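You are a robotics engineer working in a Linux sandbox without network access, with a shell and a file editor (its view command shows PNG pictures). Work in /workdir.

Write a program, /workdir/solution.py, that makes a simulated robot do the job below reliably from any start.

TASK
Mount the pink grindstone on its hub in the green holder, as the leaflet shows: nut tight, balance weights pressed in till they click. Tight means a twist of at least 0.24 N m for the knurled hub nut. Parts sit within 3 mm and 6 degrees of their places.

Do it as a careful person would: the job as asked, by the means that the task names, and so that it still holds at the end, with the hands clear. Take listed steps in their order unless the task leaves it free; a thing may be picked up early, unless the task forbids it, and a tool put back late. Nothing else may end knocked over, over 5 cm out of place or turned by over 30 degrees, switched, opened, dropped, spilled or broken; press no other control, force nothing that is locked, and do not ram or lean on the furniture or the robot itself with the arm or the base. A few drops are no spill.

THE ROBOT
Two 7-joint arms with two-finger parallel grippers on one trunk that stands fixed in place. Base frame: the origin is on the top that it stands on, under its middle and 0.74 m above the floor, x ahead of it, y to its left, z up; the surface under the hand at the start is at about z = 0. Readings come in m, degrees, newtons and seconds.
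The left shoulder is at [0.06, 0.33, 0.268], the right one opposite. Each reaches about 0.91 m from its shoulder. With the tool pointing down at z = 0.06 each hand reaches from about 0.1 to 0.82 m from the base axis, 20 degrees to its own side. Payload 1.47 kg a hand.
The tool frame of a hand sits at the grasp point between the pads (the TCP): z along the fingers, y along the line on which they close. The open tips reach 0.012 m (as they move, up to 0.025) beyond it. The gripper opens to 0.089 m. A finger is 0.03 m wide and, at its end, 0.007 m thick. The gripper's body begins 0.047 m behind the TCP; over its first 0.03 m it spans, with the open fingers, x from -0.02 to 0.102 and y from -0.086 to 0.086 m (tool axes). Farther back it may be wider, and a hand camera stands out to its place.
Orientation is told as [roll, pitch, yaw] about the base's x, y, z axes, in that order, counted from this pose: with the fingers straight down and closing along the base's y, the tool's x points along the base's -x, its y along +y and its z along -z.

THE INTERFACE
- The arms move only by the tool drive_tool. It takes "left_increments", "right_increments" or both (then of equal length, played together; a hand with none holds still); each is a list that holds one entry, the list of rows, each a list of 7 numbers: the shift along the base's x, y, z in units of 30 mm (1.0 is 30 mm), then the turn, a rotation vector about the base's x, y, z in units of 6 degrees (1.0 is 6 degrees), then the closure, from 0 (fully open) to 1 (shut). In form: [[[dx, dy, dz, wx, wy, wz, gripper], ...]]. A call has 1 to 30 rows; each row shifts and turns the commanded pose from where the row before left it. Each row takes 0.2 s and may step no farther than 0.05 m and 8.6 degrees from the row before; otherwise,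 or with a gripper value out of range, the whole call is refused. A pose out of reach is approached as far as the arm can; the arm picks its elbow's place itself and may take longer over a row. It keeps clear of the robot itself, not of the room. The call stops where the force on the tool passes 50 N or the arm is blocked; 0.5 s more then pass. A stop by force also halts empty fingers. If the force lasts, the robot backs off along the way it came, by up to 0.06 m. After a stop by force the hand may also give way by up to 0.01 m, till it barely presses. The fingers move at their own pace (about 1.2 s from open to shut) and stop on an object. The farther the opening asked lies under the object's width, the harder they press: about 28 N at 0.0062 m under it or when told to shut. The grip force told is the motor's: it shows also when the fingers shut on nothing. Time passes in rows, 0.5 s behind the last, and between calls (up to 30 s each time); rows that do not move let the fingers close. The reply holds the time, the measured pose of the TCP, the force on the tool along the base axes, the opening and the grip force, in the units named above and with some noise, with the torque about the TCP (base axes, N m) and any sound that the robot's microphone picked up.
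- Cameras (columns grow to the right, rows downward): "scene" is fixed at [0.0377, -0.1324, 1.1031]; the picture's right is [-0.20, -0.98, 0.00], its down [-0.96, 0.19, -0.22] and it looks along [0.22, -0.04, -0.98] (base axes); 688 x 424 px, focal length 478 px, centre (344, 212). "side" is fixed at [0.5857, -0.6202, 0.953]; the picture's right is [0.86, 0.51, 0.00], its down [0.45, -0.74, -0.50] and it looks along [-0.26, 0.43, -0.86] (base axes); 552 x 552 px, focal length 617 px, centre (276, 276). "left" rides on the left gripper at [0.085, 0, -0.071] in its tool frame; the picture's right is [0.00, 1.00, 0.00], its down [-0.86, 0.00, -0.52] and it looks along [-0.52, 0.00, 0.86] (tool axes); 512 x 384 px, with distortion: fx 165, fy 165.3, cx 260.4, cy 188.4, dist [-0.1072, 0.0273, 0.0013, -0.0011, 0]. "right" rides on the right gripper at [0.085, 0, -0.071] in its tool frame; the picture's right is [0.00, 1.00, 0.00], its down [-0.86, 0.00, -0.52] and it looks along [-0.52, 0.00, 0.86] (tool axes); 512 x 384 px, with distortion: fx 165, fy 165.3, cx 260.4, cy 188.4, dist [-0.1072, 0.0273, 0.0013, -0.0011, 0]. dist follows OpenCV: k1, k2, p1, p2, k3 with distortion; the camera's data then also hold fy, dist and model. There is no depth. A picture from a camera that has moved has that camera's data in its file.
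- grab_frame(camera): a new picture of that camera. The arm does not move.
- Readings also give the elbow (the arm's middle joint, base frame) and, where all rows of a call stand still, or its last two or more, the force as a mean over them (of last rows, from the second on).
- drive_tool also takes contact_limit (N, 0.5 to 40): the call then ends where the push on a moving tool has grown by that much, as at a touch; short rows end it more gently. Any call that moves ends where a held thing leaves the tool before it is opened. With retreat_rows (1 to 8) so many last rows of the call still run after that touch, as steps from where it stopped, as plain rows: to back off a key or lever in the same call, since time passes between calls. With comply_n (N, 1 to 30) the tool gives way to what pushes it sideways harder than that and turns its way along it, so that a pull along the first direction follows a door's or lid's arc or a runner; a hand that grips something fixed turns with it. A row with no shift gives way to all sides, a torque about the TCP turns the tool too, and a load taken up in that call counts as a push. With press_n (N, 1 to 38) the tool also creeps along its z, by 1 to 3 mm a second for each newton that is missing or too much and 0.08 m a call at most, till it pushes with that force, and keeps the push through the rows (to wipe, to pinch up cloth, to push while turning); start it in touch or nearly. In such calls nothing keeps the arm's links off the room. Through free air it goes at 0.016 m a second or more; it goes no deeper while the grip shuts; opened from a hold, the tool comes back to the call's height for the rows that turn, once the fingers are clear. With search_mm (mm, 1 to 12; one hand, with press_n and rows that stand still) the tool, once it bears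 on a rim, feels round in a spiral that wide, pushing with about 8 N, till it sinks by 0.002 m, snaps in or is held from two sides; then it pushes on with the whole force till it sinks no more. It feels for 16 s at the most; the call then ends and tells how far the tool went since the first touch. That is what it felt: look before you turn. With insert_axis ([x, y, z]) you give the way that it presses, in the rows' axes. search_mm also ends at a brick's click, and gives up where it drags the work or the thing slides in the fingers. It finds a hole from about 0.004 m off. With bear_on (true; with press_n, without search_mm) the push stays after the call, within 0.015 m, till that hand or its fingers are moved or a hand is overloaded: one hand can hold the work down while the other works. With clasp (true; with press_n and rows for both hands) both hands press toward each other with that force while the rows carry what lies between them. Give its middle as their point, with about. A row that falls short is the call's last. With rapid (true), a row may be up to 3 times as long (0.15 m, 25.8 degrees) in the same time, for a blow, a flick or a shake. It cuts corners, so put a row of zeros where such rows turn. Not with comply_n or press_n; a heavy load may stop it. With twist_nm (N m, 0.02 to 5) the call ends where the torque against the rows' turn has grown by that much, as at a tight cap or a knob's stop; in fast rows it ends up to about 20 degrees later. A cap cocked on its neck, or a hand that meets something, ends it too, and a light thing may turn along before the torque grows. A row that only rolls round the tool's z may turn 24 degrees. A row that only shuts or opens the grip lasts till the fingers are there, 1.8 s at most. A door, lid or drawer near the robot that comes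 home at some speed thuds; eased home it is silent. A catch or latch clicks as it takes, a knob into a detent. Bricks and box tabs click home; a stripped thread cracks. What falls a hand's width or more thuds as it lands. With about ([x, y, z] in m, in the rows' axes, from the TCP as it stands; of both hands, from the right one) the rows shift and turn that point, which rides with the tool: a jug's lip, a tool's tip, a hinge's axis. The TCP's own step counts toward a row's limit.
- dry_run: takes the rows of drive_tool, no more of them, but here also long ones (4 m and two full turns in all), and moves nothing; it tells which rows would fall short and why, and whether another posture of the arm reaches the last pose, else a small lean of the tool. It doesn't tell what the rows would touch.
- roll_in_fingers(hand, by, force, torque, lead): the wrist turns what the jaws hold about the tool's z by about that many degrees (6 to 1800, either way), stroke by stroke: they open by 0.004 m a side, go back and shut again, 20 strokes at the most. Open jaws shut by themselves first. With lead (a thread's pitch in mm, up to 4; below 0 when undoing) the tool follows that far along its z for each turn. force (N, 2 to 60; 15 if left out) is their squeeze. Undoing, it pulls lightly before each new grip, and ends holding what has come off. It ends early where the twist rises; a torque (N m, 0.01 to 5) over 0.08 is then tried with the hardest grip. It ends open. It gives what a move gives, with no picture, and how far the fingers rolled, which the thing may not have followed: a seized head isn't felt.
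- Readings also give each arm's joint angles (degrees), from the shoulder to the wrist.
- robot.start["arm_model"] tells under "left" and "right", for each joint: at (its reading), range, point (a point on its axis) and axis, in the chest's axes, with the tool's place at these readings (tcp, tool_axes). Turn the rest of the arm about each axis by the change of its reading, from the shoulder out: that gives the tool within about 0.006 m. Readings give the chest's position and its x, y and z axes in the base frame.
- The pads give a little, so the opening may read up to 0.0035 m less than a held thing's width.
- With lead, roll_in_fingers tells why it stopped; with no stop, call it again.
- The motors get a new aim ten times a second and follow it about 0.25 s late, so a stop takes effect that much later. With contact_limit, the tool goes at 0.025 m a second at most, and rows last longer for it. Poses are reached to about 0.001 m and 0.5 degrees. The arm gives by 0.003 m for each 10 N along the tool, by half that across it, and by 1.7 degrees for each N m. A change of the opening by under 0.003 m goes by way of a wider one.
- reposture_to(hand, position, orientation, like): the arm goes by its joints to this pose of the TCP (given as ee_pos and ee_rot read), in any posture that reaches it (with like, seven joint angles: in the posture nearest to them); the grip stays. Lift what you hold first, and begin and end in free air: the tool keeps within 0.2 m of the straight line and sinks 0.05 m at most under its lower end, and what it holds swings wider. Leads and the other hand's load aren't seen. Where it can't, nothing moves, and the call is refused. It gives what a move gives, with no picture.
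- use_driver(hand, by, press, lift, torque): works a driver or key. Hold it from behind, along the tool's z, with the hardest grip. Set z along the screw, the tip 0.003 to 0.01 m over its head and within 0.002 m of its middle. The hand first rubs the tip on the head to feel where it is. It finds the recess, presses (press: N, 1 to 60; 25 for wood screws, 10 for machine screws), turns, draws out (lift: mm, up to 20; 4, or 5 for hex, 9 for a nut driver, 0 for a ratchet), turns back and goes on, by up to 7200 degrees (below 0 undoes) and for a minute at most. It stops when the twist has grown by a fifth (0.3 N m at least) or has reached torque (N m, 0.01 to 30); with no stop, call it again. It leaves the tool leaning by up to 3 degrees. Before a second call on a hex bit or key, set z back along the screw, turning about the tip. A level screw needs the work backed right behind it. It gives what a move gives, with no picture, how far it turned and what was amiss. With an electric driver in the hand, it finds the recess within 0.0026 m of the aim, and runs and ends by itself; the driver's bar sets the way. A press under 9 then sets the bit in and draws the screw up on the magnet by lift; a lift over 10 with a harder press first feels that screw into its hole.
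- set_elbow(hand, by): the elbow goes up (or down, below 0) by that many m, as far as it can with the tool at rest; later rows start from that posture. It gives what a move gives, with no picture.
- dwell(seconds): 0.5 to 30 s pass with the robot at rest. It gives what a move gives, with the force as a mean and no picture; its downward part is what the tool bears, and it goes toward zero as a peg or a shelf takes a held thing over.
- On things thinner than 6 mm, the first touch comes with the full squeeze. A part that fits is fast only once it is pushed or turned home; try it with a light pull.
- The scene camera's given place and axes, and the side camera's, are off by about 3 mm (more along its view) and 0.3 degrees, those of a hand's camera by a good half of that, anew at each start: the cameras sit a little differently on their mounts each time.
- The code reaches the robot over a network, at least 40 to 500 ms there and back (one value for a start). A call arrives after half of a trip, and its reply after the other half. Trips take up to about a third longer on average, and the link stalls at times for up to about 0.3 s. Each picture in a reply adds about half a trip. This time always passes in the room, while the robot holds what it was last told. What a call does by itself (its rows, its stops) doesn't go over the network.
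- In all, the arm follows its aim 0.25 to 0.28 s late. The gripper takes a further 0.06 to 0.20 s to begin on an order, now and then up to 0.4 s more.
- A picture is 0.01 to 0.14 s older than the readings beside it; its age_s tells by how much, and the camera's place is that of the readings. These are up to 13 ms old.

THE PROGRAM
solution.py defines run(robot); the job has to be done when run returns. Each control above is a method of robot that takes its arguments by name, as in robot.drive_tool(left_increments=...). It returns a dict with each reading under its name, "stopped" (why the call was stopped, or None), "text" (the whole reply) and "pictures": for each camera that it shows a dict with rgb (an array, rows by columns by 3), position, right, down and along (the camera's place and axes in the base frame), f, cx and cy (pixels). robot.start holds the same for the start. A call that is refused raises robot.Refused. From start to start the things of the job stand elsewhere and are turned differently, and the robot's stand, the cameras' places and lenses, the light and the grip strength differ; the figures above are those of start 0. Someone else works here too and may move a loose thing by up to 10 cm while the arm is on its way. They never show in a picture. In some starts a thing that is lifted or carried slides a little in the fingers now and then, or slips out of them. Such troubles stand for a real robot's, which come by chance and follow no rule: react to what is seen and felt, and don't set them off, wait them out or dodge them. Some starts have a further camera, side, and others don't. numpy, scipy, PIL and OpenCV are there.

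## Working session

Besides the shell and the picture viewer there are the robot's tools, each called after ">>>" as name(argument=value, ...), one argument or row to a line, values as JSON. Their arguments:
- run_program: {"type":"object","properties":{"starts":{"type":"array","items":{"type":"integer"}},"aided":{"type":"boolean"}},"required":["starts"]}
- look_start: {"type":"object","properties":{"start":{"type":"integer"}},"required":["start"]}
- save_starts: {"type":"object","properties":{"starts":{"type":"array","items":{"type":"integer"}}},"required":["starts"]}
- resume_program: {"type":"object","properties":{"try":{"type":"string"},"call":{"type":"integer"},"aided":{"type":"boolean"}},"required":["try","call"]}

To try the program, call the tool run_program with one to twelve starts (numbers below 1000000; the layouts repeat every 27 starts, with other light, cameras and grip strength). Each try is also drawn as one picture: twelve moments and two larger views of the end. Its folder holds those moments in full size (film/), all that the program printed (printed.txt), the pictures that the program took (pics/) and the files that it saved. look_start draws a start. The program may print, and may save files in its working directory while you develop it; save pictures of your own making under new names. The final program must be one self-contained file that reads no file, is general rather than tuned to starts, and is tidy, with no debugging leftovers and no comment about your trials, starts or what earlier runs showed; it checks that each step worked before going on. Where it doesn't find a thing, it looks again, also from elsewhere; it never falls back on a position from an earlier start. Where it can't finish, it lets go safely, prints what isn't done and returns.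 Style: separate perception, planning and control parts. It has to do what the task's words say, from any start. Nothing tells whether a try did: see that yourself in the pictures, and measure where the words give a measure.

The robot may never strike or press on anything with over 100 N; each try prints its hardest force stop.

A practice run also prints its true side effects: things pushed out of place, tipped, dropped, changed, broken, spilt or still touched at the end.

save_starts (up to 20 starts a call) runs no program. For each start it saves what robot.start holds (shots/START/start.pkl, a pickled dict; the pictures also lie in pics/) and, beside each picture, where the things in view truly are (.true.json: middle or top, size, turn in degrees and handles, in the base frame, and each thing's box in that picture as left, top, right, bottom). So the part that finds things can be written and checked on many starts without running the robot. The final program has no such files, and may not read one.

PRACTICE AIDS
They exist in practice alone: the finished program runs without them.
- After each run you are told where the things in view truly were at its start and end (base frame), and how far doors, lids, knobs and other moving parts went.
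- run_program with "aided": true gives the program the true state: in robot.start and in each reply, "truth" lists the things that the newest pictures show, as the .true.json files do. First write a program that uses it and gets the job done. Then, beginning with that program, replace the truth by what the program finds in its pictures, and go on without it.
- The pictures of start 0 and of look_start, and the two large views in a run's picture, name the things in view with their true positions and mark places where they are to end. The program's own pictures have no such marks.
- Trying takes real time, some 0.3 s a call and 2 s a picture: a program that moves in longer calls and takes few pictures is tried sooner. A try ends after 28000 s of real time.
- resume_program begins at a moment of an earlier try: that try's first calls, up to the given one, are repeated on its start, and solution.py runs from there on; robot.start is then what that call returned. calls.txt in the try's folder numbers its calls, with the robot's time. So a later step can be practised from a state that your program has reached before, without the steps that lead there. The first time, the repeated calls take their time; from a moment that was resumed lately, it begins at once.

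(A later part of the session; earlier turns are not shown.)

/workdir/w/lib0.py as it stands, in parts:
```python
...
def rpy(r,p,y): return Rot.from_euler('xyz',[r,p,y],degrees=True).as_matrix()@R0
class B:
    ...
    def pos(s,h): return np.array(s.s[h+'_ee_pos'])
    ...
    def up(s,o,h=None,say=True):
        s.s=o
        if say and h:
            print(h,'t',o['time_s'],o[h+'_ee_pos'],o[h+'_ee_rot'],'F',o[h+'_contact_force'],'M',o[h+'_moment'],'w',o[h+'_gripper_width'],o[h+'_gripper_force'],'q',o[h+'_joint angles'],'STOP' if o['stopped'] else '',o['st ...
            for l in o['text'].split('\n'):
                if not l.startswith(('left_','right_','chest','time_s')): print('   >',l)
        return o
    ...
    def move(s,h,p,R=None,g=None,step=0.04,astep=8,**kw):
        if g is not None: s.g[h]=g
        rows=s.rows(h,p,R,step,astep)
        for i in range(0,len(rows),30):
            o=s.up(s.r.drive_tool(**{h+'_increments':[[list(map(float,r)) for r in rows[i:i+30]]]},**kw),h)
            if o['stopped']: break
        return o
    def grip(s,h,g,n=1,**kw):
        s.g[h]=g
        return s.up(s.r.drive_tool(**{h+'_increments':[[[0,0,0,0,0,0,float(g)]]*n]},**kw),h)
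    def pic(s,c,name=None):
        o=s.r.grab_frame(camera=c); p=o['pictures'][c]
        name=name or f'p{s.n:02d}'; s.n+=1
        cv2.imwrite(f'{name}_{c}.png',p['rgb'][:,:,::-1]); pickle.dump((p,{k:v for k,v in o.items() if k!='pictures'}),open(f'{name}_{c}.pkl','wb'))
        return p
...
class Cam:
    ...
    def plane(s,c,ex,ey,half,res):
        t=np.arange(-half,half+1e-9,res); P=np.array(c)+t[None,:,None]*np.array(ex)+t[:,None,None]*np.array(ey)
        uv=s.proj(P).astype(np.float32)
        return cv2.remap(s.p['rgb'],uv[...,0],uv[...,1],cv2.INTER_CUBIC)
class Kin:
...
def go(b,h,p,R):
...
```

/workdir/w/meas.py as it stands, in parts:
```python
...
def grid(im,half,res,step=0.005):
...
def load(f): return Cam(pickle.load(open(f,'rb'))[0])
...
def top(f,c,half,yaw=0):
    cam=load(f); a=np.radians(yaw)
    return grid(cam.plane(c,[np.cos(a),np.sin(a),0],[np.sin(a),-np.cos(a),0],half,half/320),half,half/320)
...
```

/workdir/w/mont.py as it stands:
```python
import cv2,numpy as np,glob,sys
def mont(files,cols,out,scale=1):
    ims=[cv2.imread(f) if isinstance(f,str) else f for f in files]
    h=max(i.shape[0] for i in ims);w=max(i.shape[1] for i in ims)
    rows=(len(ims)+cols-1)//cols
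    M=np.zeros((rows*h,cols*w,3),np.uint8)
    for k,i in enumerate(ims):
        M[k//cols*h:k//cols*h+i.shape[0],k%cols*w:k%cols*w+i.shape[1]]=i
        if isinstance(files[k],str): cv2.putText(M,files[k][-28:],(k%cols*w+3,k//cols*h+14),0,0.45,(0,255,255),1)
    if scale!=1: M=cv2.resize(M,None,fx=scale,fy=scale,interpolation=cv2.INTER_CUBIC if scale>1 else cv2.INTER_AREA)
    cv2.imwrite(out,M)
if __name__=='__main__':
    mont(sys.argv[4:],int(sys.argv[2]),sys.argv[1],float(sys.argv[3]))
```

```bash
cd /workdir/w; cat > t.py <<'E'
from meas import *
D='../runs/005_start10/'
def vs(f,c,half):
    cam=load(f); return grid(cam.plane(c,[1,0,0],[0,0,-1],half,half/320),half,half/320,0.005 if half<0.06 else (0.01 if half<0.14 else 0.02))
mont([vs(D+'gy_shut_right.pkl',[0.3303,0.0502-0.003,0.1994],0.04),vs(D+'gy_open_right.pkl',[0.3303,0.0502-0.047,0.1994],0.04),vs(D+'gx_shut_right.pkl',[0.3303,0.06-0.008,0.1994],0.05),
vs(D+'gx_0.6_right.pkl',[0.3303,0.06-0.008,0.1994+0.06],0.1),vs(D+'gx_0_right.pkl',[0.3303,0.06-0.008,0.1994+0.06],0.1),vs(D+'arm_right.pkl',[0.3303,0.05,0.1994+0.12],0.18),
top(D+'hold0_left.pkl',[0.331,-0.075,0.044],0.05),top(D+'hold180_left.pkl',[0.331,-0.075,0.044],0.05),top(D+'hold90_left.pkl',[0.331,-0.075,0.01],0.065)],3,'a.png')
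import glob
np.set_printoptions(precision=4,suppress=True)
for f in sorted(glob.glob(D+'*.pkl')):
    p,o=pickle.load(open(f,'rb')); h=f.split('_')[-1][:-4]; R=rpy(*o[h+'_ee_rot']); c=Cam(p)
    print(h,R.T@(c.o-o[h+'_ee_pos']),(c.A@R).ravel())
E
python3 t.py
```

```text
Traceback (most recent call last):
  File "/workdir/w/t.py", line 11, in <module>
    p,o=pickle.load(open(f,'rb')); h=f.split('_')[-1][:-4]; R=rpy(*o[h+'_ee_rot']); c=Cam(p)
                                                                   ~^^^^^^^^^^^^^
KeyError: 'right_ee_rot'
```

View /workdir/w/a.png

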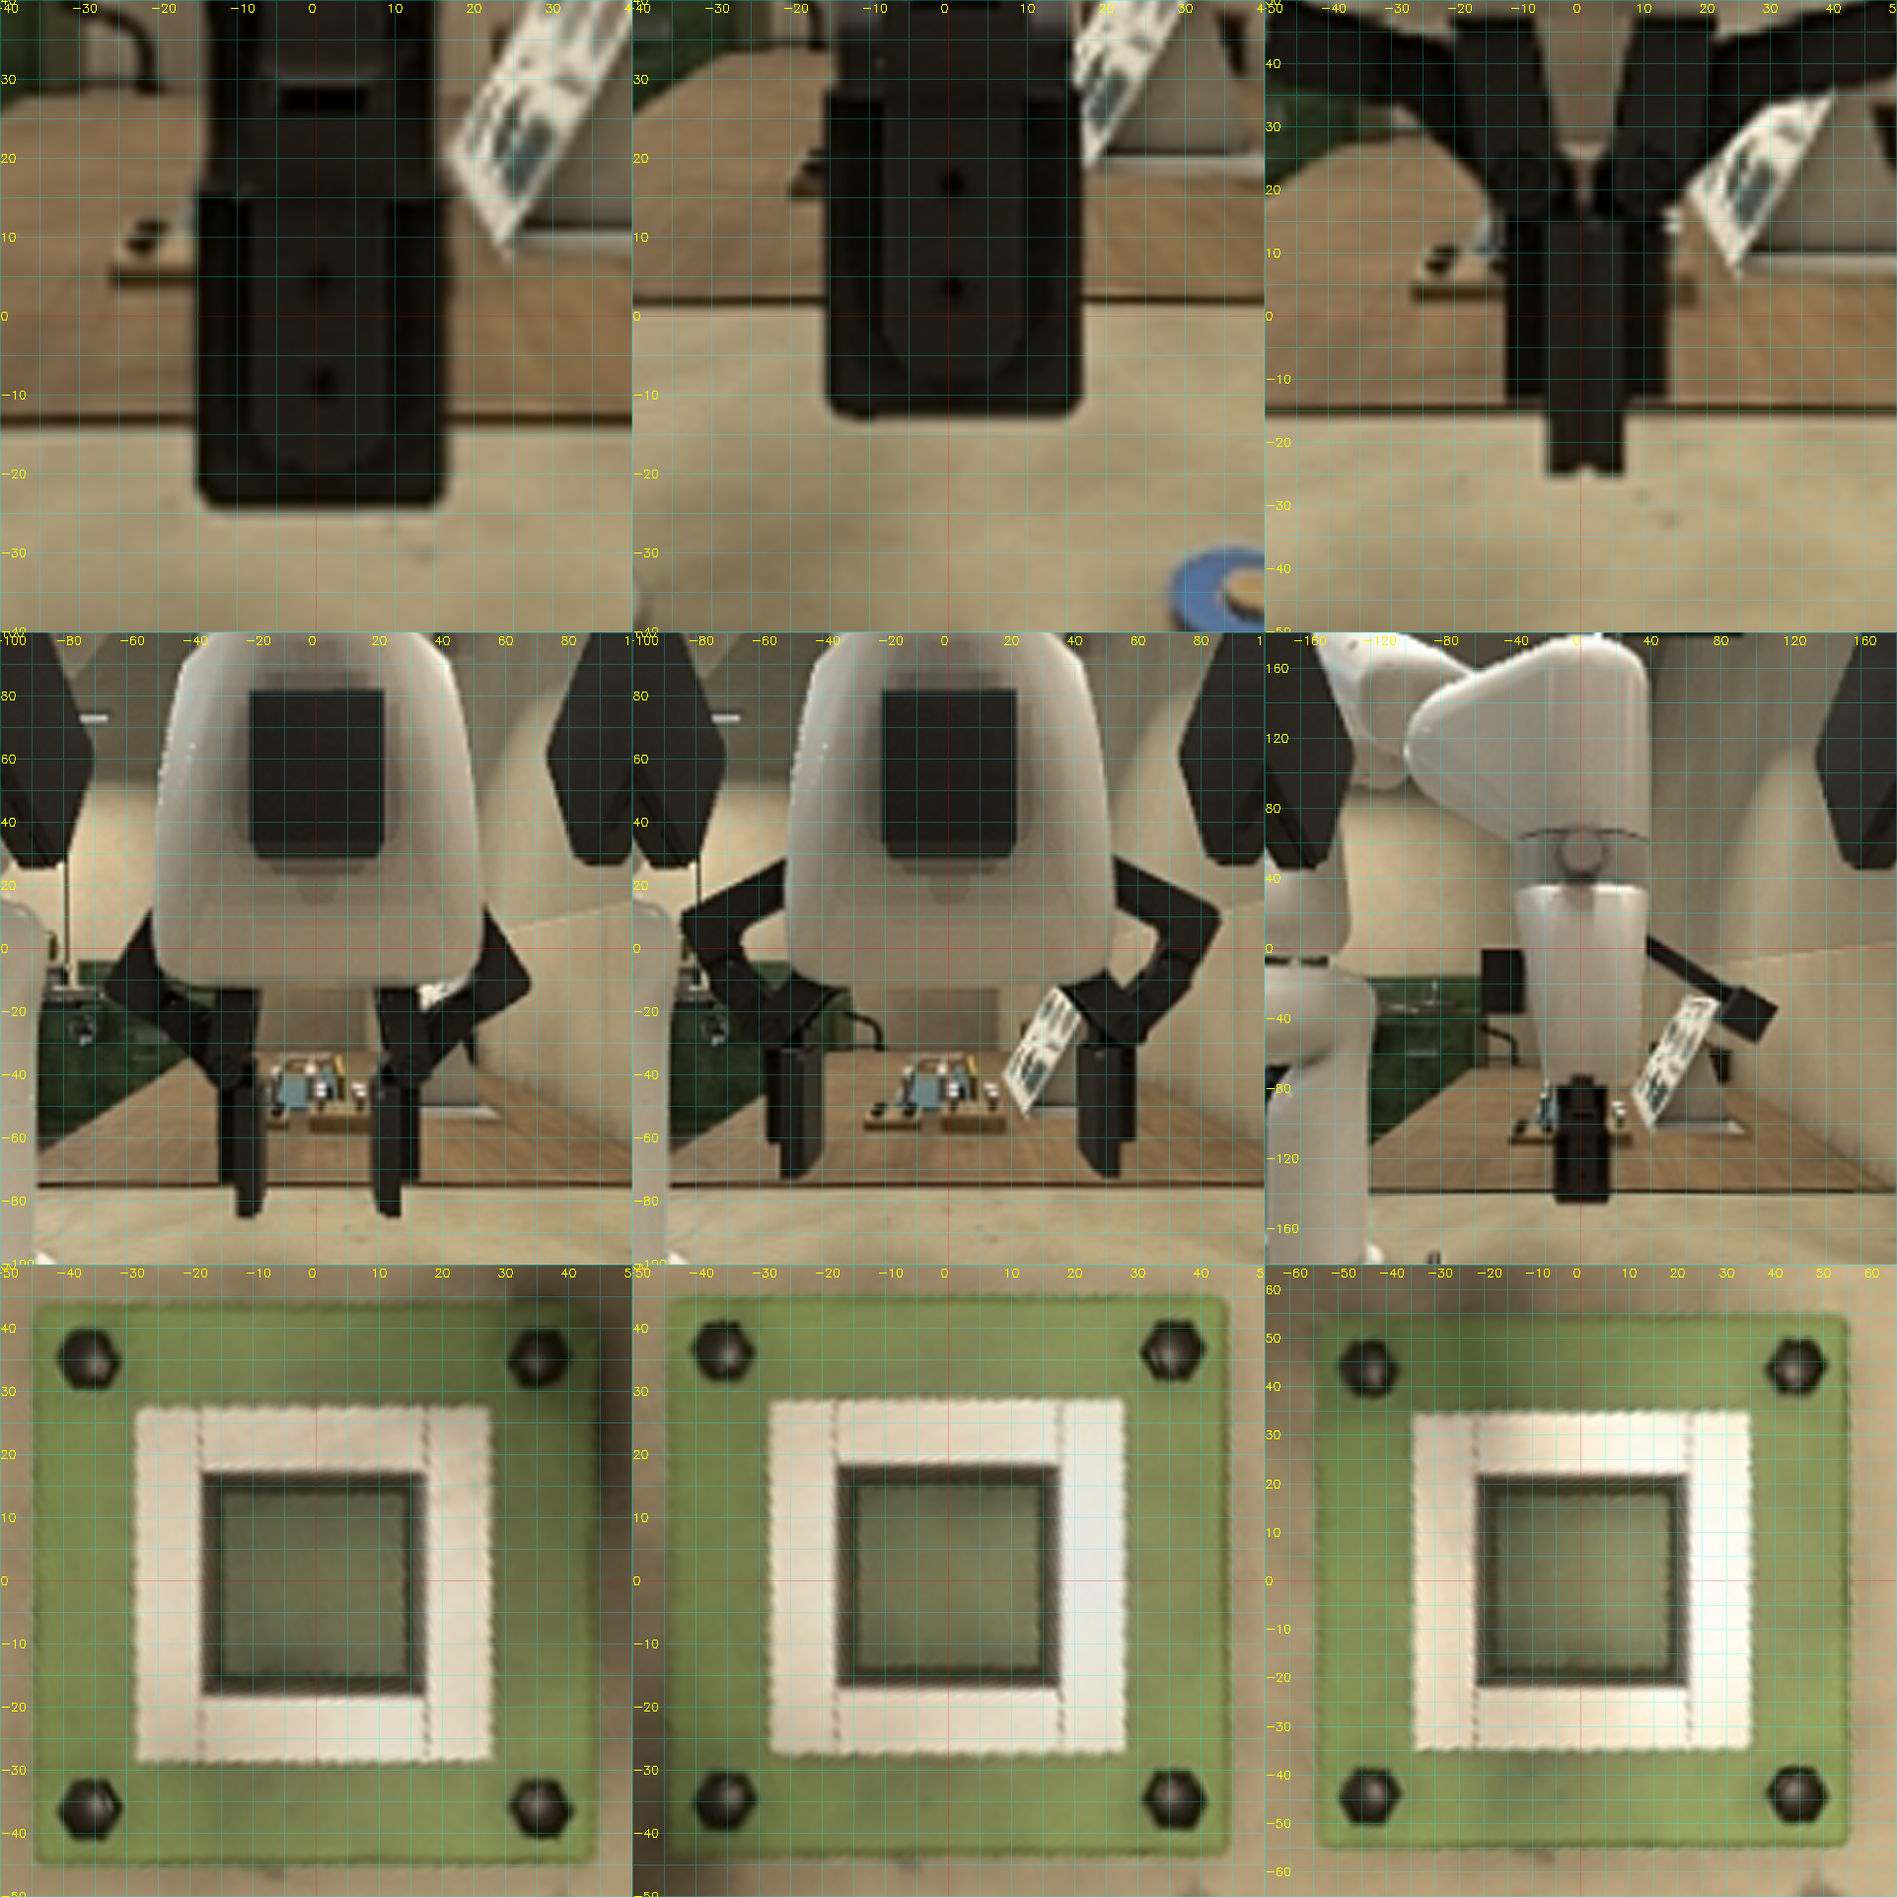

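```bash
cd /workdir; cat >> w/lib0.py <<'E'
def raw(b,h,d,n=1,w=(0,0,0),**kw):
    return b.up(b.r.drive_tool(**{h+'_increments':[[[*map(float,np.array(d)/n/0.03),*map(float,np.array(w)/n/6),b.g[h]]]*n]},**kw),h)
def tr(b,*names,cam='scene'):
    o=b.r.grab_frame(camera=cam)
    for t in o['truth']:
        if any(n in t['name'] for n in names): print('  TRUTH',t)
def G(w): return float(np.clip(1-w/0.0888,0,1))
def tip(w): return np.sqrt(0.055**2-(w/2-0.009)**2)-0.03
E
python3 - <<'E' >> w/lib0.py
import pickle
d=pickle.load(open('/workdir/shots/10/start.pkl','rb'))
print('_S=',{k:d[k] for k in ('arm_model','chest axes','chest position')})
print("KIN={h:Kin(_S,h) for h in ('left','right')}")
E
cat > w/e4.py <<'E'
def run(robot):
    b=B(robot); h='left'
    go(b,'right',[0.3,-0.55,0.25],rpy(0,0,150))
    R=rpy(0,-25,-147+270)
    b.grip(h,G(0.05))
    go(b,h,[0.203,0.226,0.13],R)
    print(robot.dry_run(left_increments=[[[0,0,-0.075/0.03,0,0,0,0.]]])['text'])
    raw(b,h,[0,0,-0.07],10,contact_limit=5)
    b.pic(h,'hubpre')
    b.grip(h,1)
    raw(b,h,[0,0,0],4)
    raw(b,h,[0,0,0.08],5)
    raw(b,h,[0,0,0],4)
    b.pic(h,'hubheld'); tr(b,'hub',cam=h)
    R=rpy(0,-25,180)
    go(b,h,[0.3308,-0.075,0.13],R)
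    b.pic(h,'hubover'); tr(b,'hub',cam=h)
    raw(b,h,[0,0,-0.07],20,contact_limit=5); tr(b,'hub',cam=h)
    raw(b,h,[0,0,0.002],1)
    for s in (1,-1):
        raw(b,h,[0,0,0],30,w=(0,0,30*s),twist_nm=0.3); tr(b,'hub',cam=h)
    b.move(h,b.pos(h),R)
    for s in (1,-1):
        raw(b,h,[0.01*s,0,0],20,contact_limit=5)
    b.move(h,[0.3308,-0.075,b.pos(h)[2]],R)
    raw(b,h,[0,0,-0.01],10,contact_limit=5)
    b.grip(h,G(0.075)); raw(b,h,[0,0,0.07],3); tr(b,'hub',cam=h); b.pic(h,'hubin')
    R=rpy(0,0,90-14)
    go(b,h,[0.41,0.142,0.1],R)
    b.move(h,[0.41,0.142,0.017+tip(0.058)],R,step=0.01,contact_limit=5)
    b.grip(h,G(0.055)); raw(b,h,[0,0,0.01],3);raw(b,h,[0,0,0.09],3); tr(b,'card',cam=h); b.pic(h,'blotheld')
    go(b,h,[0.3308,-0.075,0.135],R);b.pic(h,'blotover')
    raw(b,h,[0,0,-0.08],30,contact_limit=4);tr(b,'card','hub',cam=h)
    b.grip(h,G(0.075)); raw(b,h,[0,0,0.09],3); tr(b,'hub','card',cam=h); b.pic(h,'blotin')
E
cat w/lib0.py w/e4.py > solution.py; cat > w/pr.sh <<'E'
d=$(ls -d /workdir/runs/* | tail -1); echo $d; grep -v "^   > .*joints allow\|^   > stopped" $d/printed.txt | sed 's/ q \[[^]]*\]//' | cut -c1-${1:-220}
E
chmod +x w/pr.sh
```

```text
(no output)
```

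>>> run_program(
  starts=[10],
  aided=true,
)

```text
start 10: the program ran to its end; ended at 84 s after 46 calls; force stops 0; side effects: none; picture: runs/006_start10/film.png
truly, at the start (base frame, m): wheel hub middle [0.203, 0.226, 0.035], turned -147.0 degrees; blue card blotter middle [0.433, 0.235, 0.021], turned -104.0 degrees; pink grindstone middle [0.369, -0.309, 0.038], turned -99.0 degrees; blue card blotter middle [0.41, 0.142, 0.021], turned -104.0 degrees; outer flange middle [0.279, 0.067, 0.006], turned -123.0 degrees; knurled hub nut middle [0.13, -0.104, 0.01], turned -11.0 degrees; brass balance weight middle [0.21, -0.262, 0.012], turned 159.0 degrees; brass balance weight middle [0.32, -0.198, 0.012], turned -134.0 degrees; brass balance weight middle [0.179, -0.137, 0.012], turned -69.0 degrees; leaflet middle [0.634, -0.068, 0.133], turned -94.0 degrees; wheel rest middle [0.369, -0.309, 0.019], turned -99.0 degrees; blotter board middle [0.422, 0.189, 0.013], turned -104.0 degrees; weight block middle [0.255, -0.31, 0.007], turned -90.0 degrees
truly, at the end (base frame, m): wheel hub middle [0.33, -0.075, 0.066], turned -90.0 degrees; blue card blotter middle [0.433, 0.235, 0.021], turned -104.0 degrees; pink grindstone middle [0.369, -0.309, 0.038], turned -99.0 degrees; blue card blotter middle [0.331, -0.075, 0.056], turned -103.0 degrees; outer flange middle [0.279, 0.067, 0.006], turned -123.0 degrees; knurled hub nut middle [0.13, -0.104, 0.01], turned -11.0 degrees; brass balance weight middle [0.21, -0.262, 0.012], turned 159.0 degrees; brass balance weight middle [0.32, -0.198, 0.012], turned -134.0 degrees; brass balance weight middle [0.179, -0.137, 0.012], turned -69.0 degrees; wheel rest middle [0.369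, -0.309, 0.019], turned -99.0 degrees; weight block middle [0.255, -0.31, 0.007], turned -90.0 degrees; leaflet middle [0.634, -0.068, 0.133], turned -94.0 degrees; blotter board middle [0.422, 0.189, 0.013], turned -104.0 degrees; black crate middle [0.67, -0.485, 0.052], turned -87.0 degrees
': 1, 'foot_top_z': [0.119, 0.121]}
go left [ 0.331 -0.075  0.135] [ 56.  10.   0. 121.  -0.  49. -48.] 0
left t 74.6 [0.3313, -0.0742, 0.1357] [0.2, 0.0, 76.1] F [0.5, -0.3, -0.2] M [0.0, -0.02, 0.01] w 0.0578 9.7 q [53.8, 9.7, 2.3, 121.1, -0.3, 49.3, -47.6]  
left t 79.1 [0.3307, -0.0743, 0.099] [0.2, 0.0, 76.1] F [-0.2, -0.2, 0.1] M [-0.02, 0.02, -0.03] w 0.0578 10.1 q [53.5, 13.4, 2.7, 123.0, -0.7, 43.7, -47.3] STOP stopped in row 16 (left hand): the force on the tool changed by as much as was asked; the commanded pose now lies on the row's line, as far along as the tool got
   > left joints allow a turn about the tool's z of: [130.0, -230.0]
   > stopped in row 16 (left hand): the force on the tool changed by as much as was asked; the commanded pose now lies on the row's line, as far along as the tool got
  TRUTH {'name': 'wheel hub', 'centre': [0.33, -0.075, 0.066], 'size': [0.058, 0.058, 0.069], 'yaw': -90.0, 'tilt': 0, 'foot_top_z': [0.032, 0.101]}
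  TRUTH {'name': 'blue card blotter', 'centre': [0.433, 0.235, 0.021], 'size': [0.058, 0.058, 0.002], 'yaw': -104.0, 'tilt': 0, 'foot_top_z': [0.02, 0.022]}
  TRUTH {'name': 'blue card blotter', 'centre': [0.331, -0.074, 0.082], 'size': [0.058, 0.058, 0.002], 'yaw': -104.0, 'tilt': 1, 'foot_top_z': [0.08, 0.083]}
  TRUTH {'name': 'knurled hub nut', 'centre': [0.13, -0.104, 0.01], 'size': [0.03, 0.03, 0.019], 'yaw': -11.0, 'tilt': 0, 'foot_top_z': [0.0, 0.019]}
left t 81.6 [0.3312, -0.0754, 0.099] [0.2, 0.0, 76.1] F [0.2, -0.2, 0.4] M [0.03, -0.01, -0.02] w 0.0754 0.0 q [53.5, 13.6, 2.7, 122.8, -0.7, 43.7, -47.2]  
   > left joints allow a turn about the tool's z of: [130.0, -230.0]
left t 83.0 [0.331, -0.0751, 0.1884] [0.1, 0.1, 76.1] F [-0.3, 0.0, -0.3] M [0.0, -0.03, 0.0] w 0.0754 0.1 q [52.6, 5.7, 3.6, 116.9, -0.3, 57.5, -47.5]  
   > left joints allow a turn about the tool's z of: [130.0, -220.0]
  TRUTH {'name': 'wheel hub', 'centre': [0.33, -0.075, 0.066], 'size': [0.058, 0.058, 0.069], 'yaw': -90.0, 'tilt': 0, 'foot_top_z': [0.032, 0.101]}
  TRUTH {'name': 'blue card blotter', 'centre': [0.433, 0.235, 0.021], 'size': [0.058, 0.058, 0.002], 'yaw': -104.0, 'tilt': 0, 'foot_top_z': [0.02, 0.022]}
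  TRUTH {'name': 'blue card blotter', 'centre': [0.331, -0.075, 0.056], 'size': [0.058, 0.058, 0.002], 'yaw': -103.0, 'tilt': 0, 'foot_top_z': [0.055, 0.057]}
  TRUTH {'name': 'knurled hub nut', 'centre': [0.13, -0.104, 0.01], 'size': [0.03, 0.03, 0.019], 'yaw': -11.0, 'tilt': 0, 'foot_top_z': [0.0, 0.019]}
```

```bash
cd /workdir; w/pr.sh
```

```text
/workdir/runs/006_start10
go right [ 0.3  -0.55  0.25] [-43. -29.  -0. 141.  -0.  69. -13.] 0
right t 3.3 [0.2995, -0.5497, 0.2492] [0.0, -0.2, 149.8] F [-0.7, 0.2, 0.1] M [-0.01, 0.0, -0.06] w 0.0887 0.0  
left t 4.9 [0.4629, 0.0038, 0.3015] [0.0, 0.0, 0.0] F [0.6, 0.9, -0.1] M [0.0, 0.03, 0.03] w 0.0499 0.1  
go left [0.203 0.226 0.13 ] [ 43. -31.   0. 161.  -6.  74. -11.] 0
left t 8.4 [0.2023, 0.2265, 0.13] [0.0, -25.1, 123.2] F [0.0, 0.3, 0.0] M [0.02, 0.0, 0.0] w 0.0499 0.1  
every row is in reach
left t 12.3 [0.203, 0.2259, 0.0594] [0.0, -25.2, 123.0] F [0.4, 1.1, 0.2] M [0.03, 0.03, 0.03] w 0.0499 0.0  
left t 14.8 [0.203, 0.2259, 0.0596] [0.0, -25.2, 123.0] F [0.5, 0.4, 0.8] M [-0.01, -0.02, -0.01] w 0.0248 28.2  
left t 16.4 [0.203, 0.2259, 0.0596] [0.0, -25.2, 123.0] F [-0.1, -0.7, 0.1] M [-0.03, 0.0, 0.01] w 0.0248 27.9  
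left t 18.2 [0.2024, 0.227, 0.1397] [0.0, -25.2, 123.0] F [0.2, 0.1, -3.6] M [-0.01, 0.01, -0.01] w 0.0248 28.4  
left t 19.8 [0.2034, 0.2267, 0.1397] [0.0, -25.2, 123.0] F [0.1, 1.4, -3.6] M [0.0, -0.02, 0.01] w 0.0248 28.5  
  TRUTH {'name': 'wheel hub', 'centre': [0.203, 0.227, 0.115], 'size': [0.058, 0.058, 0.069], 'yaw': -147.0, 'tilt': 0, 'foot_top_z': [0.08, 0.149]}
  TRUTH {'name': 'knurled hub nut', 'centre': [0.13, -0.104, 0.01], 'size': [0.03, 0.03, 0.019], 'yaw': -11.0, 'tilt': 0, 'foot_top_z': [0.0, 0.019]}
go left [ 0.331 -0.075  0.13 ] [ 48.  22.   0. 104.  19.  72.  39.] 0
left t 23.4 [0.3305, -0.075, 0.1305] [0.2, -25.1, 179.9] F [0.7, 0.0, -3.7] M [0.02, 0.01, 0.0] w 0.0248 27.7  
  TRUTH {'name': 'wheel hub', 'centre': [0.33, -0.075, 0.105], 'size': [0.058, 0.058, 0.069], 'yaw': -90.0, 'tilt': 0, 'foot_top_z': [0.071, 0.14]}
  TRUTH {'name': 'knurled hub nut', 'centre': [0.13, -0.104, 0.01], 'size': [0.03, 0.03, 0.019], 'yaw': -11.0, 'tilt': 0, 'foot_top_z': [0.0, 0.019]}
left t 27.1 [0.3303, -0.0754, 0.101] [0.2, -25.1, 179.9] F [0.9, 0.7, -3.7] M [0.02, 0.0, 0.01] w 0.0248 28.4 STOP stopped in row 10 (left hand): the force on the tool changed by as much as was asked; the commanded pose 
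  TRUTH {'name': 'wheel hub', 'centre': [0.33, -0.075, 0.076], 'size': [0.058, 0.058, 0.069], 'yaw': -90.0, 'tilt': 0, 'foot_top_z': [0.041, 0.111]}
  TRUTH {'name': 'knurled hub nut', 'centre': [0.13, -0.104, 0.01], 'size': [0.03, 0.03, 0.019], 'yaw': -11.0, 'tilt': 0, 'foot_top_z': [0.0, 0.019]}
left t 29.2 [0.3304, -0.0749, 0.1021] [0.2, -25.1, 179.9] F [0.2, 0.1, -3.5] M [0.02, 0.0, 0.01] w 0.0248 28.2  
left t 36.5 [0.3298, -0.0765, 0.1045] [0.1, -25.2, -150.4] F [-4.7, -2.1, 2.7] M [-0.07, 0.08, -0.03] w 0.0248 27.8  
  TRUTH {'name': 'wheel hub', 'centre': [0.329, -0.076, 0.079], 'size': [0.058, 0.058, 0.069], 'yaw': -61.0, 'tilt': 3, 'foot_top_z': [0.043, 0.115]}
  TRUTH {'name': 'knurled hub nut', 'centre': [0.13, -0.104, 0.01], 'size': [0.03, 0.03, 0.019], 'yaw': -11.0, 'tilt': 0, 'foot_top_z': [0.0, 0.019]}
left t 43.7 [0.3306, -0.0746, 0.1029] [-0.1, -25.0, 180.0] F [-0.5, 0.3, -4.0] M [0.02, -0.02, -0.02] w 0.0248 27.8  
  TRUTH {'name': 'wheel hub', 'centre': [0.33, -0.075, 0.078], 'size': [0.058, 0.058, 0.069], 'yaw': -91.0, 'tilt': 5, 'foot_top_z': [0.041, 0.114]}
  TRUTH {'name': 'knurled hub nut', 'centre': [0.13, -0.104, 0.01], 'size': [0.03, 0.03, 0.019], 'yaw': -11.0, 'tilt': 0, 'foot_top_z': [0.0, 0.019]}
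left t 45.0 [0.3308, -0.0754, 0.1024] [-0.1, -25.0, -180.0] F [-0.1, 0.3, -4.9] M [0.02, 0.0, 0.0] w 0.0248 28.0  
left t 49.0 [0.3354, -0.0751, 0.1031] [-0.1, -25.4, 180.0] F [-0.6, -0.7, -4.5] M [-0.02, 0.0, -0.01] w 0.0248 28.2 STOP stopped in row 16 (left hand): the force on the tool changed by as much as was asked; the commanded
left t 53.8 [0.3264, -0.0755, 0.1035] [0.1, -25.0, 179.9] F [-0.1, 0.2, -3.0] M [0.04, -0.03, 0.02] w 0.0248 27.6  
left t 54.7 [0.3299, -0.0748, 0.1025] [0.1, -25.1, 179.9] F [-0.2, 0.0, -2.0] M [0.04, 0.02, -0.03] w 0.0248 28.0  
left t 56.5 [0.3304, -0.0745, 0.1021] [0.1, -25.0, 179.9] F [0.5, -0.3, -2.5] M [0.01, -0.04, -0.01] w 0.0248 27.8 STOP stopped in row 5 (left hand): the force on the tool changed by as much as was asked; the commanded p
left t 58.2 [0.3299, -0.0748, 0.1025] [0.2, -25.0, 179.9] F [-0.4, 0.6, -0.6] M [0.04, 0.0, 0.03] w 0.0759 0.2  
left t 59.6 [0.3293, -0.0739, 0.1716] [0.2, -24.9, 179.9] F [-0.9, 0.8, -0.2] M [-0.02, 0.04, -0.01] w 0.0753 0.0  
  TRUTH {'name': 'wheel hub', 'centre': [0.33, -0.075, 0.066], 'size': [0.058, 0.058, 0.069], 'yaw': -90.0, 'tilt': 0, 'foot_top_z': [0.032, 0.101]}
  TRUTH {'name': 'knurled hub nut', 'centre': [0.13, -0.104, 0.01], 'size': [0.03, 0.03, 0.019], 'yaw': -11.0, 'tilt': 0, 'foot_top_z': [0.0, 0.019]}
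go left [0.41  0.142 0.1  ] [ 28.  -2.   0. 142.  -0.  39. -76.] 0
left t 63.7 [0.4102, 0.1422, 0.1001] [-0.1, -0.1, 76.1] F [0.6, 0.4, -0.7] M [0.02, 0.03, 0.01] w 0.0757 0.1  
left t 67.0 [0.4094, 0.1419, 0.0385] [-0.1, -0.1, 76.2] F [0.3, -0.1, 0.2] M [-0.01, -0.03, 0.0] w 0.0751 0.0  
left t 68.6 [0.4093, 0.1418, 0.0387] [0.2, 0.0, 76.1] F [0.7, 0.1, 0.2] M [-0.03, 0.01, 0.01] w 0.0578 10.1  
left t 70.0 [0.4097, 0.1421, 0.0485] [0.2, 0.0, 76.1] F [0.6, 0.1, 0.0] M [0.01, 0.03, 0.02] w 0.0578 10.3  
left t 71.5 [0.4098, 0.1416, 0.1379] [0.2, 0.0, 76.0] F [0.8, 0.2, -0.4] M [-0.02, 0.05, -0.01] w 0.0578 9.9  
  TRUTH {'name': 'blue card blotter', 'centre': [0.433, 0.235, 0.021], 'size': [0.058, 0.058, 0.002], 'yaw': -104.0, 'tilt': 0, 'foot_top_z': [0.02, 0.022]}
  TRUTH {'name': 'blue card blotter', 'centre': [0.41, 0.142, 0.12], 'size': [0.058, 0.058, 0.002], 'yaw': -104.0, 'tilt': 1, 'foot_top_z': [0.119, 0.121]}
go left [ 0.331 -0.075  0.135] [ 56.  10.   0. 121.  -0.  49. -48.] 0
left t 74.6 [0.3313, -0.0742, 0.1357] [0.2, 0.0, 76.1] F [0.5, -0.3, -0.2] M [0.0, -0.02, 0.01] w 0.0578 9.7  
left t 79.1 [0.3307, -0.0743, 0.099] [0.2, 0.0, 76.1] F [-0.2, -0.2, 0.1] M [-0.02, 0.02, -0.03] w 0.0578 10.1 STOP stopped in row 16 (left hand): the force on the tool changed by as much as was asked; the commanded pose
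  TRUTH {'name': 'wheel hub', 'centre': [0.33, -0.075, 0.066], 'size': [0.058, 0.058, 0.069], 'yaw': -90.0, 'tilt': 0, 'foot_top_z': [0.032, 0.101]}
  TRUTH {'name': 'blue card blotter', 'centre': [0.433, 0.235, 0.021], 'size': [0.058, 0.058, 0.002], 'yaw': -104.0, 'tilt': 0, 'foot_top_z': [0.02, 0.022]}
  TRUTH {'name': 'blue card blotter', 'centre': [0.331, -0.074, 0.082], 'size': [0.058, 0.058, 0.002], 'yaw': -104.0, 'tilt': 1, 'foot_top_z': [0.08, 0.083]}
  TRUTH {'name': 'knurled hub nut', 'centre': [0.13, -0.104, 0.01], 'size': [0.03, 0.03, 0.019], 'yaw': -11.0, 'tilt': 0, 'foot_top_z': [0.0, 0.019]}
left t 81.6 [0.3312, -0.0754, 0.099] [0.2, 0.0, 76.1] F [0.2, -0.2, 0.4] M [0.03, -0.01, -0.02] w 0.0754 0.0  
left t 83.0 [0.331, -0.0751, 0.1884] [0.1, 0.1, 76.1] F [-0.3, 0.0, -0.3] M [0.0, -0.03, 0.0] w 0.0754 0.1  
  TRUTH {'name': 'wheel hub', 'centre': [0.33, -0.075, 0.066], 'size': [0.058, 0.058, 0.069], 'yaw': -90.0, 'tilt': 0, 'foot_top_z': [0.032, 0.101]}
  TRUTH {'name': 'blue card blotter', 'centre': [0.433, 0.235, 0.021], 'size': [0.058, 0.058, 0.002], 'yaw': -104.0, 'tilt': 0, 'foot_top_z': [0.02, 0.022]}
  TRUTH {'name': 'blue card blotter', 'centre': [0.331, -0.075, 0.056], 'size': [0.058, 0.058, 0.002], 'yaw': -103.0, 'tilt': 0, 'foot_top_z': [0.055, 0.057]}
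  TRUTH {'name': 'knurled hub nut', 'centre': [0.13, -0.104, 0.01], 'size': [0.03, 0.03, 0.019], 'yaw': -11.0, 'tilt': 0, 'foot_top_z': [0.0, 0.019]}
```

```bash
cd /workdir; tail -3 runs/006_start10/calls.txt; cat >> w/lib0.py <<'E'
def raw2(b,dl,dr,n=1,w=(0,0,0),**kw):
    f=lambda h,d:[[[*map(float,np.array(d)/n/0.03),*map(float,np.array(w)/n/6),b.g[h]]]*n]
    o=b.r.drive_tool(left_increments=f('left',dl),right_increments=f('right',dr),**kw)
    b.up(o,'left'); return b.up(o,'right')
E
cat > w/e5.py <<'E'
def run(robot):
    b=B(robot); c=np.array([0.369,-0.309,0]); th=33; u=np.array([0,1.,0]); Z=np.array([0,0,1.])
    b.grip('left',0)
    RL=rpy(0,th,90);RR=rpy(0,th,-90)
    go(b,'left',c+u*0.093+Z*0.1,RL);go(b,'right',c-u*0.093+Z*0.1,RR)
    b.pic('left','wpre');b.pic('right','wpre')
    raw2(b,-Z*0.078,-Z*0.078,10,contact_limit=5)
    raw2(b,-u*0.016,u*0.016,5,contact_limit=5)
    raw2(b,-u*0.003,u*0.003,5)
    b.pic('side','wgrip')
    raw2(b,Z*0.02,Z*0.02,10); raw2(b,Z*0,Z*0,5); tr(b,'stone',cam='left')
    raw2(b,Z*0.07,Z*0.07,10); tr(b,'stone',cam='left')
    d=np.array([0.3303,-0.075,0])-c
    raw2(b,d,d,25); tr(b,'stone',cam='left'); b.pic('left','wover');b.pic('right','wover');b.pic('side','wover')
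    raw2(b,-Z*0.03,-Z*0.03,10); tr(b,'stone',cam='left');b.pic('left','wover2')
    for i in range(4):
        raw2(b,-Z*0.01,-Z*0.01,8); tr(b,'stone','hub',cam='left')
    raw2(b,u*0.025,-u*0.025,4); raw2(b,Z*0.08,Z*0.08,4);tr(b,'stone',cam='left');b.pic('left','wdone')
E
cat w/lib0.py w/e5.py > solution.py
```

```text
44 83.0 s drive_tool
45 83.3 s grab_frame
46 83.7 s grab_frame
```

>>> resume_program(
  try="006_start10",
  call=46,
  aided=true,
)

```text
start 10: the program ran to its end; ended at 134 s after 34 calls; force stops 0; side effects: none; picture: runs/007_start10/film.png
truly, at the start (base frame, m): wheel hub middle [0.203, 0.226, 0.035], turned -147.0 degrees; blue card blotter middle [0.433, 0.235, 0.021], turned -104.0 degrees; pink grindstone middle [0.369, -0.309, 0.038], turned -99.0 degrees; blue card blotter middle [0.41, 0.142, 0.021], turned -104.0 degrees; outer flange middle [0.279, 0.067, 0.006], turned -123.0 degrees; knurled hub nut middle [0.13, -0.104, 0.01], turned -11.0 degrees; brass balance weight middle [0.21, -0.262, 0.012], turned 159.0 degrees; brass balance weight middle [0.32, -0.198, 0.012], turned -134.0 degrees; brass balance weight middle [0.179, -0.137, 0.012], turned -69.0 degrees; leaflet middle [0.634, -0.068, 0.133], turned -94.0 degrees; wheel rest middle [0.369, -0.309, 0.019], turned -99.0 degrees; blotter board middle [0.422, 0.189, 0.013], turned -104.0 degrees; weight block middle [0.255, -0.31, 0.007], turned -90.0 degrees
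truly, at the end (base frame, m): wheel hub middle [0.331, -0.075, 0.066], turned -90.0 degrees; blue card blotter middle [0.433, 0.235, 0.021], turned -104.0 degrees; pink grindstone middle [0.331, -0.075, 0.065], turned -100.0 degrees; blue card blotter middle [0.331, -0.075, 0.056], turned -103.0 degrees; outer flange middle [0.279, 0.067, 0.006], turned -123.0 degrees; knurled hub nut middle [0.13, -0.104, 0.01], turned -11.0 degrees; brass balance weight middle [0.21, -0.262, 0.012], turned 159.0 degrees; brass balance weight middle [0.316, -0.178, 0.006], turned -169.0 degrees; brass balance weight middle [0.179, -0.137, 0.012], turned -69.0 degrees; wheel rest middle [0.369, -0.309, 0.019], turned -99.0 degrees; weight block middle [0.255, -0.31, 0.007], turned -90.0 degrees; blotter board middle [0.422, 0.189, 0.013], turned -104.0 degrees; leaflet middle [0.634, -0.068, 0.133], turned -94.0 degrees
: [0.13, -0.104, 0.01], 'size': [0.03, 0.03, 0.019], 'yaw': -11.0, 'tilt': 0, 'foot_top_z': [0.0, 0.019]}
left t 129.4 [0.3314, 0.0003, 0.0406] [-0.1, 32.8, 89.9] F [0.6, 0.4, -0.7] M [0.02, 0.03, 0.01] w 0.0888 0.1 q [39.2, 9.3, 9.1, 145.3, 89.9, 19.8, -127.7]  
   > left joints allow a turn about the tool's z of: [40.0, -300.0]
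   > right joints allow a turn about the tool's z of: [310.0, -30.0]
right t 129.4 [0.3316, -0.1487, 0.0399] [-0.1, 33.2, -90.1] F [0.2, 0.9, -0.3] M [0.01, -0.02, -0.02] w 0.0888 0.0 q [-0.9, -3.5, 23.8, 160.6, 76.9, 32.7, -137.4]  
   > left joints allow a turn about the tool's z of: [40.0, -300.0]
   > right joints allow a turn about the tool's z of: [310.0, -30.0]
  TRUTH {'name': 'wheel hub', 'centre': [0.331, -0.075, 0.066], 'size': [0.058, 0.058, 0.069], 'yaw': -90.0, 'tilt': 0, 'foot_top_z': [0.032, 0.101]}
  TRUTH {'name': 'pink grindstone', 'centre': [0.331, -0.075, 0.065], 'size': [0.15, 0.15, 0.016], 'yaw': -100.0, 'tilt': 0, 'foot_top_z': [0.057, 0.073]}
  TRUTH {'name': 'knurled hub nut', 'centre': [0.13, -0.104, 0.01], 'size': [0.03, 0.03, 0.019], 'yaw': -11.0, 'tilt': 0, 'foot_top_z': [0.0, 0.019]}
left t 131.4 [0.3311, 0.0249, 0.0406] [-0.1, 32.8, 89.9] F [0.3, 0.0, 0.1] M [0.0, 0.04, 0.0] w 0.0888 0.1 q [37.3, 6.7, 7.7, 148.6, 89.3, 21.6, -129.7]  
   > left joints allow a turn about the tool's z of: [40.0, -300.0]
   > right joints allow a turn about the tool's z of: [310.0, -30.0]
right t 131.4 [0.3311, -0.1722, 0.0404] [-0.1, 33.2, -90.1] F [0.8, 0.1, 0.2] M [-0.04, -0.01, 0.02] w 0.0888 0.1 q [-3.4, -5.0, 21.0, 162.0, 73.2, 35.0, -138.7]  
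   > left joints allow a turn about the tool's z of: [40.0, -300.0]
   > right joints allow a turn about the tool's z of: [310.0, -30.0]
left t 133.0 [0.331, 0.0256, 0.1204] [-0.1, 32.8, 89.9] F [-1.0, 0.2, 0.3] M [0.02, 0.0, -0.04] w 0.0888 0.0 q [35.6, -9.6, 7.4, 152.9, 64.2, 27.3, -103.0]  
   > left joints allow a turn about the tool's z of: [70.0, -280.0]
   > right joints allow a turn about the tool's z of: [300.0, -60.0]
right t 133.0 [0.3316, -0.1727, 0.1197] [-0.1, 33.1, -90.2] F [0.6, 0.1, 0.4] M [0.01, 0.01, 0.0] w 0.0888 0.1 q [-7.4, -25.1, 20.8, 162.9, 58.3, 50.3, -120.6]  
   > left joints allow a turn about the tool's z of: [70.0, -280.0]
   > right joints allow a turn about the tool's z of: [300.0, -60.0]
  TRUTH {'name': 'pink grindstone', 'centre': [0.331, -0.075, 0.065], 'size': [0.15, 0.15, 0.016], 'yaw': -100.0, 'tilt': 0, 'foot_top_z': [0.057, 0.073]}
```

```bash
cd /workdir; w/pr.sh
```

```text
/workdir/runs/007_start10
left t 85.3 [0.331, -0.0753, 0.1884] [0.2, 0.0, 76.1] F [-1.0, -0.7, 0.7] M [-0.01, 0.0, 0.04] w 0.0888 0.1  
go left [ 0.369 -0.216  0.1  ] [ 55.  27.   5. 113.  50.  18. -76.] 0
left t 87.2 [0.3695, -0.2163, 0.0994] [0.0, 32.8, 90.0] F [0.1, 0.8, 0.0] M [-0.03, 0.0, 0.01] w 0.0888 0.1  
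go right [ 0.369 -0.402  0.1  ] [ -31.   -3.   -0.  146.   33.   60. -143.] 0
right t 90.8 [0.3685, -0.4023, 0.0999] [-0.1, 33.2, -90.0] F [-0.4, 0.6, 0.1] M [0.04, 0.0, -0.02] w 0.0887 0.1  
left t 95.5 [0.3687, -0.216, 0.0223] [-0.1, 32.9, 89.9] F [-0.7, 0.0, 0.0] M [0.0, 0.0, -0.03] w 0.0888 0.0  
right t 95.5 [0.3687, -0.4015, 0.022] [-0.1, 33.2, -90.1] F [0.3, 0.4, 0.4] M [-0.02, -0.02, 0.02] w 0.0887 0.1  
left t 97.2 [0.3691, -0.2322, 0.0219] [-0.1, 32.8, 89.9] F [1.3, -0.3, 0.9] M [-0.02, 0.0, -0.02] w 0.0888 0.0  
right t 97.2 [0.3692, -0.3858, 0.0216] [-0.1, 33.2, -90.1] F [0.1, 1.4, 0.4] M [-0.01, 0.0, 0.01] w 0.0887 0.0  
left t 99.0 [0.3685, -0.2354, 0.0218] [-0.1, 32.8, 89.9] F [-1.0, 0.2, 0.3] M [-0.02, 0.0, -0.01] w 0.0888 0.0  
right t 99.0 [0.369, -0.383, 0.0216] [-0.1, 33.2, -90.0] F [-0.2, 0.1, 0.6] M [-0.01, -0.03, 0.0] w 0.0887 0.0  
left t 102.2 [0.3685, -0.2339, 0.0413] [-0.2, 32.7, 89.7] F [-0.7, 3.4, -2.9] M [0.01, -0.03, 0.0] w 0.089 0.2  
right t 102.2 [0.3687, -0.3837, 0.0415] [-0.2, 33.1, -90.3] F [0.8, -3.2, -2.2] M [-0.01, 0.06, -0.04] w 0.0887 0.1  
left t 104.0 [0.3683, -0.2339, 0.0411] [-0.2, 32.7, 89.8] F [-1.3, 3.0, -3.0] M [0.01, -0.07, -0.03] w 0.089 0.4  
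right t 104.0 [0.3684, -0.3836, 0.0414] [-0.2, 33.1, -90.3] F [1.4, -3.4, -3.4] M [-0.01, 0.04, -0.06] w 0.0892 0.4  
  TRUTH {'name': 'pink grindstone', 'centre': [0.368, -0.309, 0.053], 'size': [0.15, 0.15, 0.016], 'yaw': -100.0, 'tilt': 0, 'foot_top_z': [0.044, 0.061]}
left t 107.2 [0.3683, -0.2341, 0.1109] [-0.2, 32.7, 89.7] F [-0.9, 2.4, -3.5] M [0.06, -0.04, -0.02] w 0.0885 0.7  
right t 107.2 [0.3681, -0.3843, 0.1112] [-0.2, 33.1, -90.3] F [1.2, -1.6, -3.0] M [-0.04, 0.03, -0.08] w 0.0891 0.6  
  TRUTH {'name': 'pink grindstone', 'centre': [0.369, -0.309, 0.123], 'size': [0.15, 0.15, 0.016], 'yaw': -100.0, 'tilt': 0, 'foot_top_z': [0.114, 0.131]}
left t 113.4 [0.3311, 0.0008, 0.1115] [-0.2, 32.8, 89.7] F [-2.8, 4.4, -2.5] M [0.03, -0.12, -0.17] w 0.0891 0.3  
right t 113.4 [0.3306, -0.1494, 0.1101] [-0.4, 33.1, -90.6] F [2.4, -4.1, -3.4] M [-0.05, 0.11, -0.2] w 0.0894 0.1  
  TRUTH {'name': 'pink grindstone', 'centre': [0.331, -0.074, 0.122], 'size': [0.15, 0.15, 0.016], 'yaw': -100.0, 'tilt': 1, 'foot_top_z': [0.113, 0.132]}
left t 117.8 [0.3317, 0.0011, 0.0814] [-0.3, 32.8, 89.6] F [-2.0, 2.2, -2.5] M [0.02, -0.11, -0.15] w 0.0886 0.4  
right t 117.8 [0.3313, -0.1494, 0.0808] [-0.4, 33.2, -90.5] F [1.8, -2.5, -2.8] M [-0.05, 0.12, -0.16] w 0.0887 0.2  
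  TRUTH {'name': 'pink grindstone', 'centre': [0.332, -0.074, 0.092], 'size': [0.15, 0.15, 0.016], 'yaw': -100.0, 'tilt': 1, 'foot_top_z': [0.083, 0.101]}
left t 121.0 [0.331, 0.0006, 0.0716] [-0.2, 32.8, 89.7] F [-1.6, 3.4, -2.2] M [0.03, -0.04, -0.14] w 0.0894 0.6  
right t 121.0 [0.3306, -0.1495, 0.0705] [-0.3, 33.1, -90.3] F [0.5, -4.6, -2.9] M [-0.03, 0.08, -0.1] w 0.089 0.2  
  TRUTH {'name': 'wheel hub', 'centre': [0.331, -0.074, 0.066], 'size': [0.058, 0.058, 0.069], 'yaw': -90.0, 'tilt': 0, 'foot_top_z': [0.032, 0.101]}
  TRUTH {'name': 'pink grindstone', 'centre': [0.331, -0.074, 0.083], 'size': [0.15, 0.15, 0.016], 'yaw': -100.0, 'tilt': 1, 'foot_top_z': [0.073, 0.092]}
  TRUTH {'name': 'knurled hub nut', 'centre': [0.13, -0.104, 0.01], 'size': [0.03, 0.03, 0.019], 'yaw': -11.0, 'tilt': 0, 'foot_top_z': [0.0, 0.019]}
left t 123.8 [0.3309, 0.0009, 0.0605] [-0.2, 32.8, 89.8] F [-1.0, 3.4, -2.9] M [0.03, -0.05, -0.12] w 0.0894 0.2  
right t 123.8 [0.3309, -0.1492, 0.0603] [-0.3, 33.1, -90.3] F [0.4, -4.4, -3.3] M [-0.01, 0.03, -0.04] w 0.089 0.5  
  TRUTH {'name': 'wheel hub', 'centre': [0.331, -0.074, 0.066], 'size': [0.058, 0.058, 0.069], 'yaw': -90.0, 'tilt': 0, 'foot_top_z': [0.032, 0.101]}
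  TRUTH {'name': 'pink grindstone', 'centre': [0.331, -0.074, 0.072], 'size': [0.15, 0.15, 0.016], 'yaw': -100.0, 'tilt': 1, 'foot_top_z': [0.063, 0.081]}
  TRUTH {'name': 'knurled hub nut', 'centre': [0.13, -0.104, 0.01], 'size': [0.03, 0.03, 0.019], 'yaw': -11.0, 'tilt': 0, 'foot_top_z': [0.0, 0.019]}
left t 126.6 [0.3311, -0.0001, 0.0516] [-0.2, 33.0, 89.6] F [-2.8, 3.3, 1.1] M [0.0, -0.02, -0.18] w 0.0888 0.2  
right t 126.6 [0.3311, -0.1484, 0.0511] [-0.2, 33.2, -90.0] F [-0.3, -3.0, 0.0] M [-0.02, -0.01, 0.03] w 0.0888 0.2  
  TRUTH {'name': 'wheel hub', 'centre': [0.331, -0.075, 0.066], 'size': [0.058, 0.058, 0.069], 'yaw': -90.0, 'tilt': 0, 'foot_top_z': [0.032, 0.101]}
  TRUTH {'name': 'pink grindstone', 'centre': [0.331, -0.074, 0.064], 'size': [0.15, 0.15, 0.016], 'yaw': -100.0, 'tilt': 0, 'foot_top_z': [0.056, 0.072]}
  TRUTH {'name': 'knurled hub nut', 'centre': [0.13, -0.104, 0.01], 'size': [0.03, 0.03, 0.019], 'yaw': -11.0, 'tilt': 0, 'foot_top_z': [0.0, 0.019]}
left t 129.4 [0.3314, 0.0003, 0.0406] [-0.1, 32.8, 89.9] F [0.6, 0.4, -0.7] M [0.02, 0.03, 0.01] w 0.0888 0.1  
right t 129.4 [0.3316, -0.1487, 0.0399] [-0.1, 33.2, -90.1] F [0.2, 0.9, -0.3] M [0.01, -0.02, -0.02] w 0.0888 0.0  
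  TRUTH {'name': 'wheel hub', 'centre': [0.331, -0.075, 0.066], 'size': [0.058, 0.058, 0.069], 'yaw': -90.0, 'tilt': 0, 'foot_top_z': [0.032, 0.101]}
  TRUTH {'name': 'pink grindstone', 'centre': [0.331, -0.075, 0.065], 'size': [0.15, 0.15, 0.016], 'yaw': -100.0, 'tilt': 0, 'foot_top_z': [0.057, 0.073]}
  TRUTH {'name': 'knurled hub nut', 'centre': [0.13, -0.104, 0.01], 'size': [0.03, 0.03, 0.019], 'yaw': -11.0, 'tilt': 0, 'foot_top_z': [0.0, 0.019]}
left t 131.4 [0.3311, 0.0249, 0.0406] [-0.1, 32.8, 89.9] F [0.3, 0.0, 0.1] M [0.0, 0.04, 0.0] w 0.0888 0.1  
right t 131.4 [0.3311, -0.1722, 0.0404] [-0.1, 33.2, -90.1] F [0.8, 0.1, 0.2] M [-0.04, -0.01, 0.02] w 0.0888 0.1  
left t 133.0 [0.331, 0.0256, 0.1204] [-0.1, 32.8, 89.9] F [-1.0, 0.2, 0.3] M [0.02, 0.0, -0.04] w 0.0888 0.0  
right t 133.0 [0.3316, -0.1727, 0.1197] [-0.1, 33.1, -90.2] F [0.6, 0.1, 0.4] M [0.01, 0.01, 0.0] w 0.0888 0.1  
  TRUTH {'name': 'pink grindstone', 'centre': [0.331, -0.075, 0.065], 'size': [0.15, 0.15, 0.016], 'yaw': -100.0, 'tilt': 0, 'foot_top_z': [0.057, 0.073]}
```

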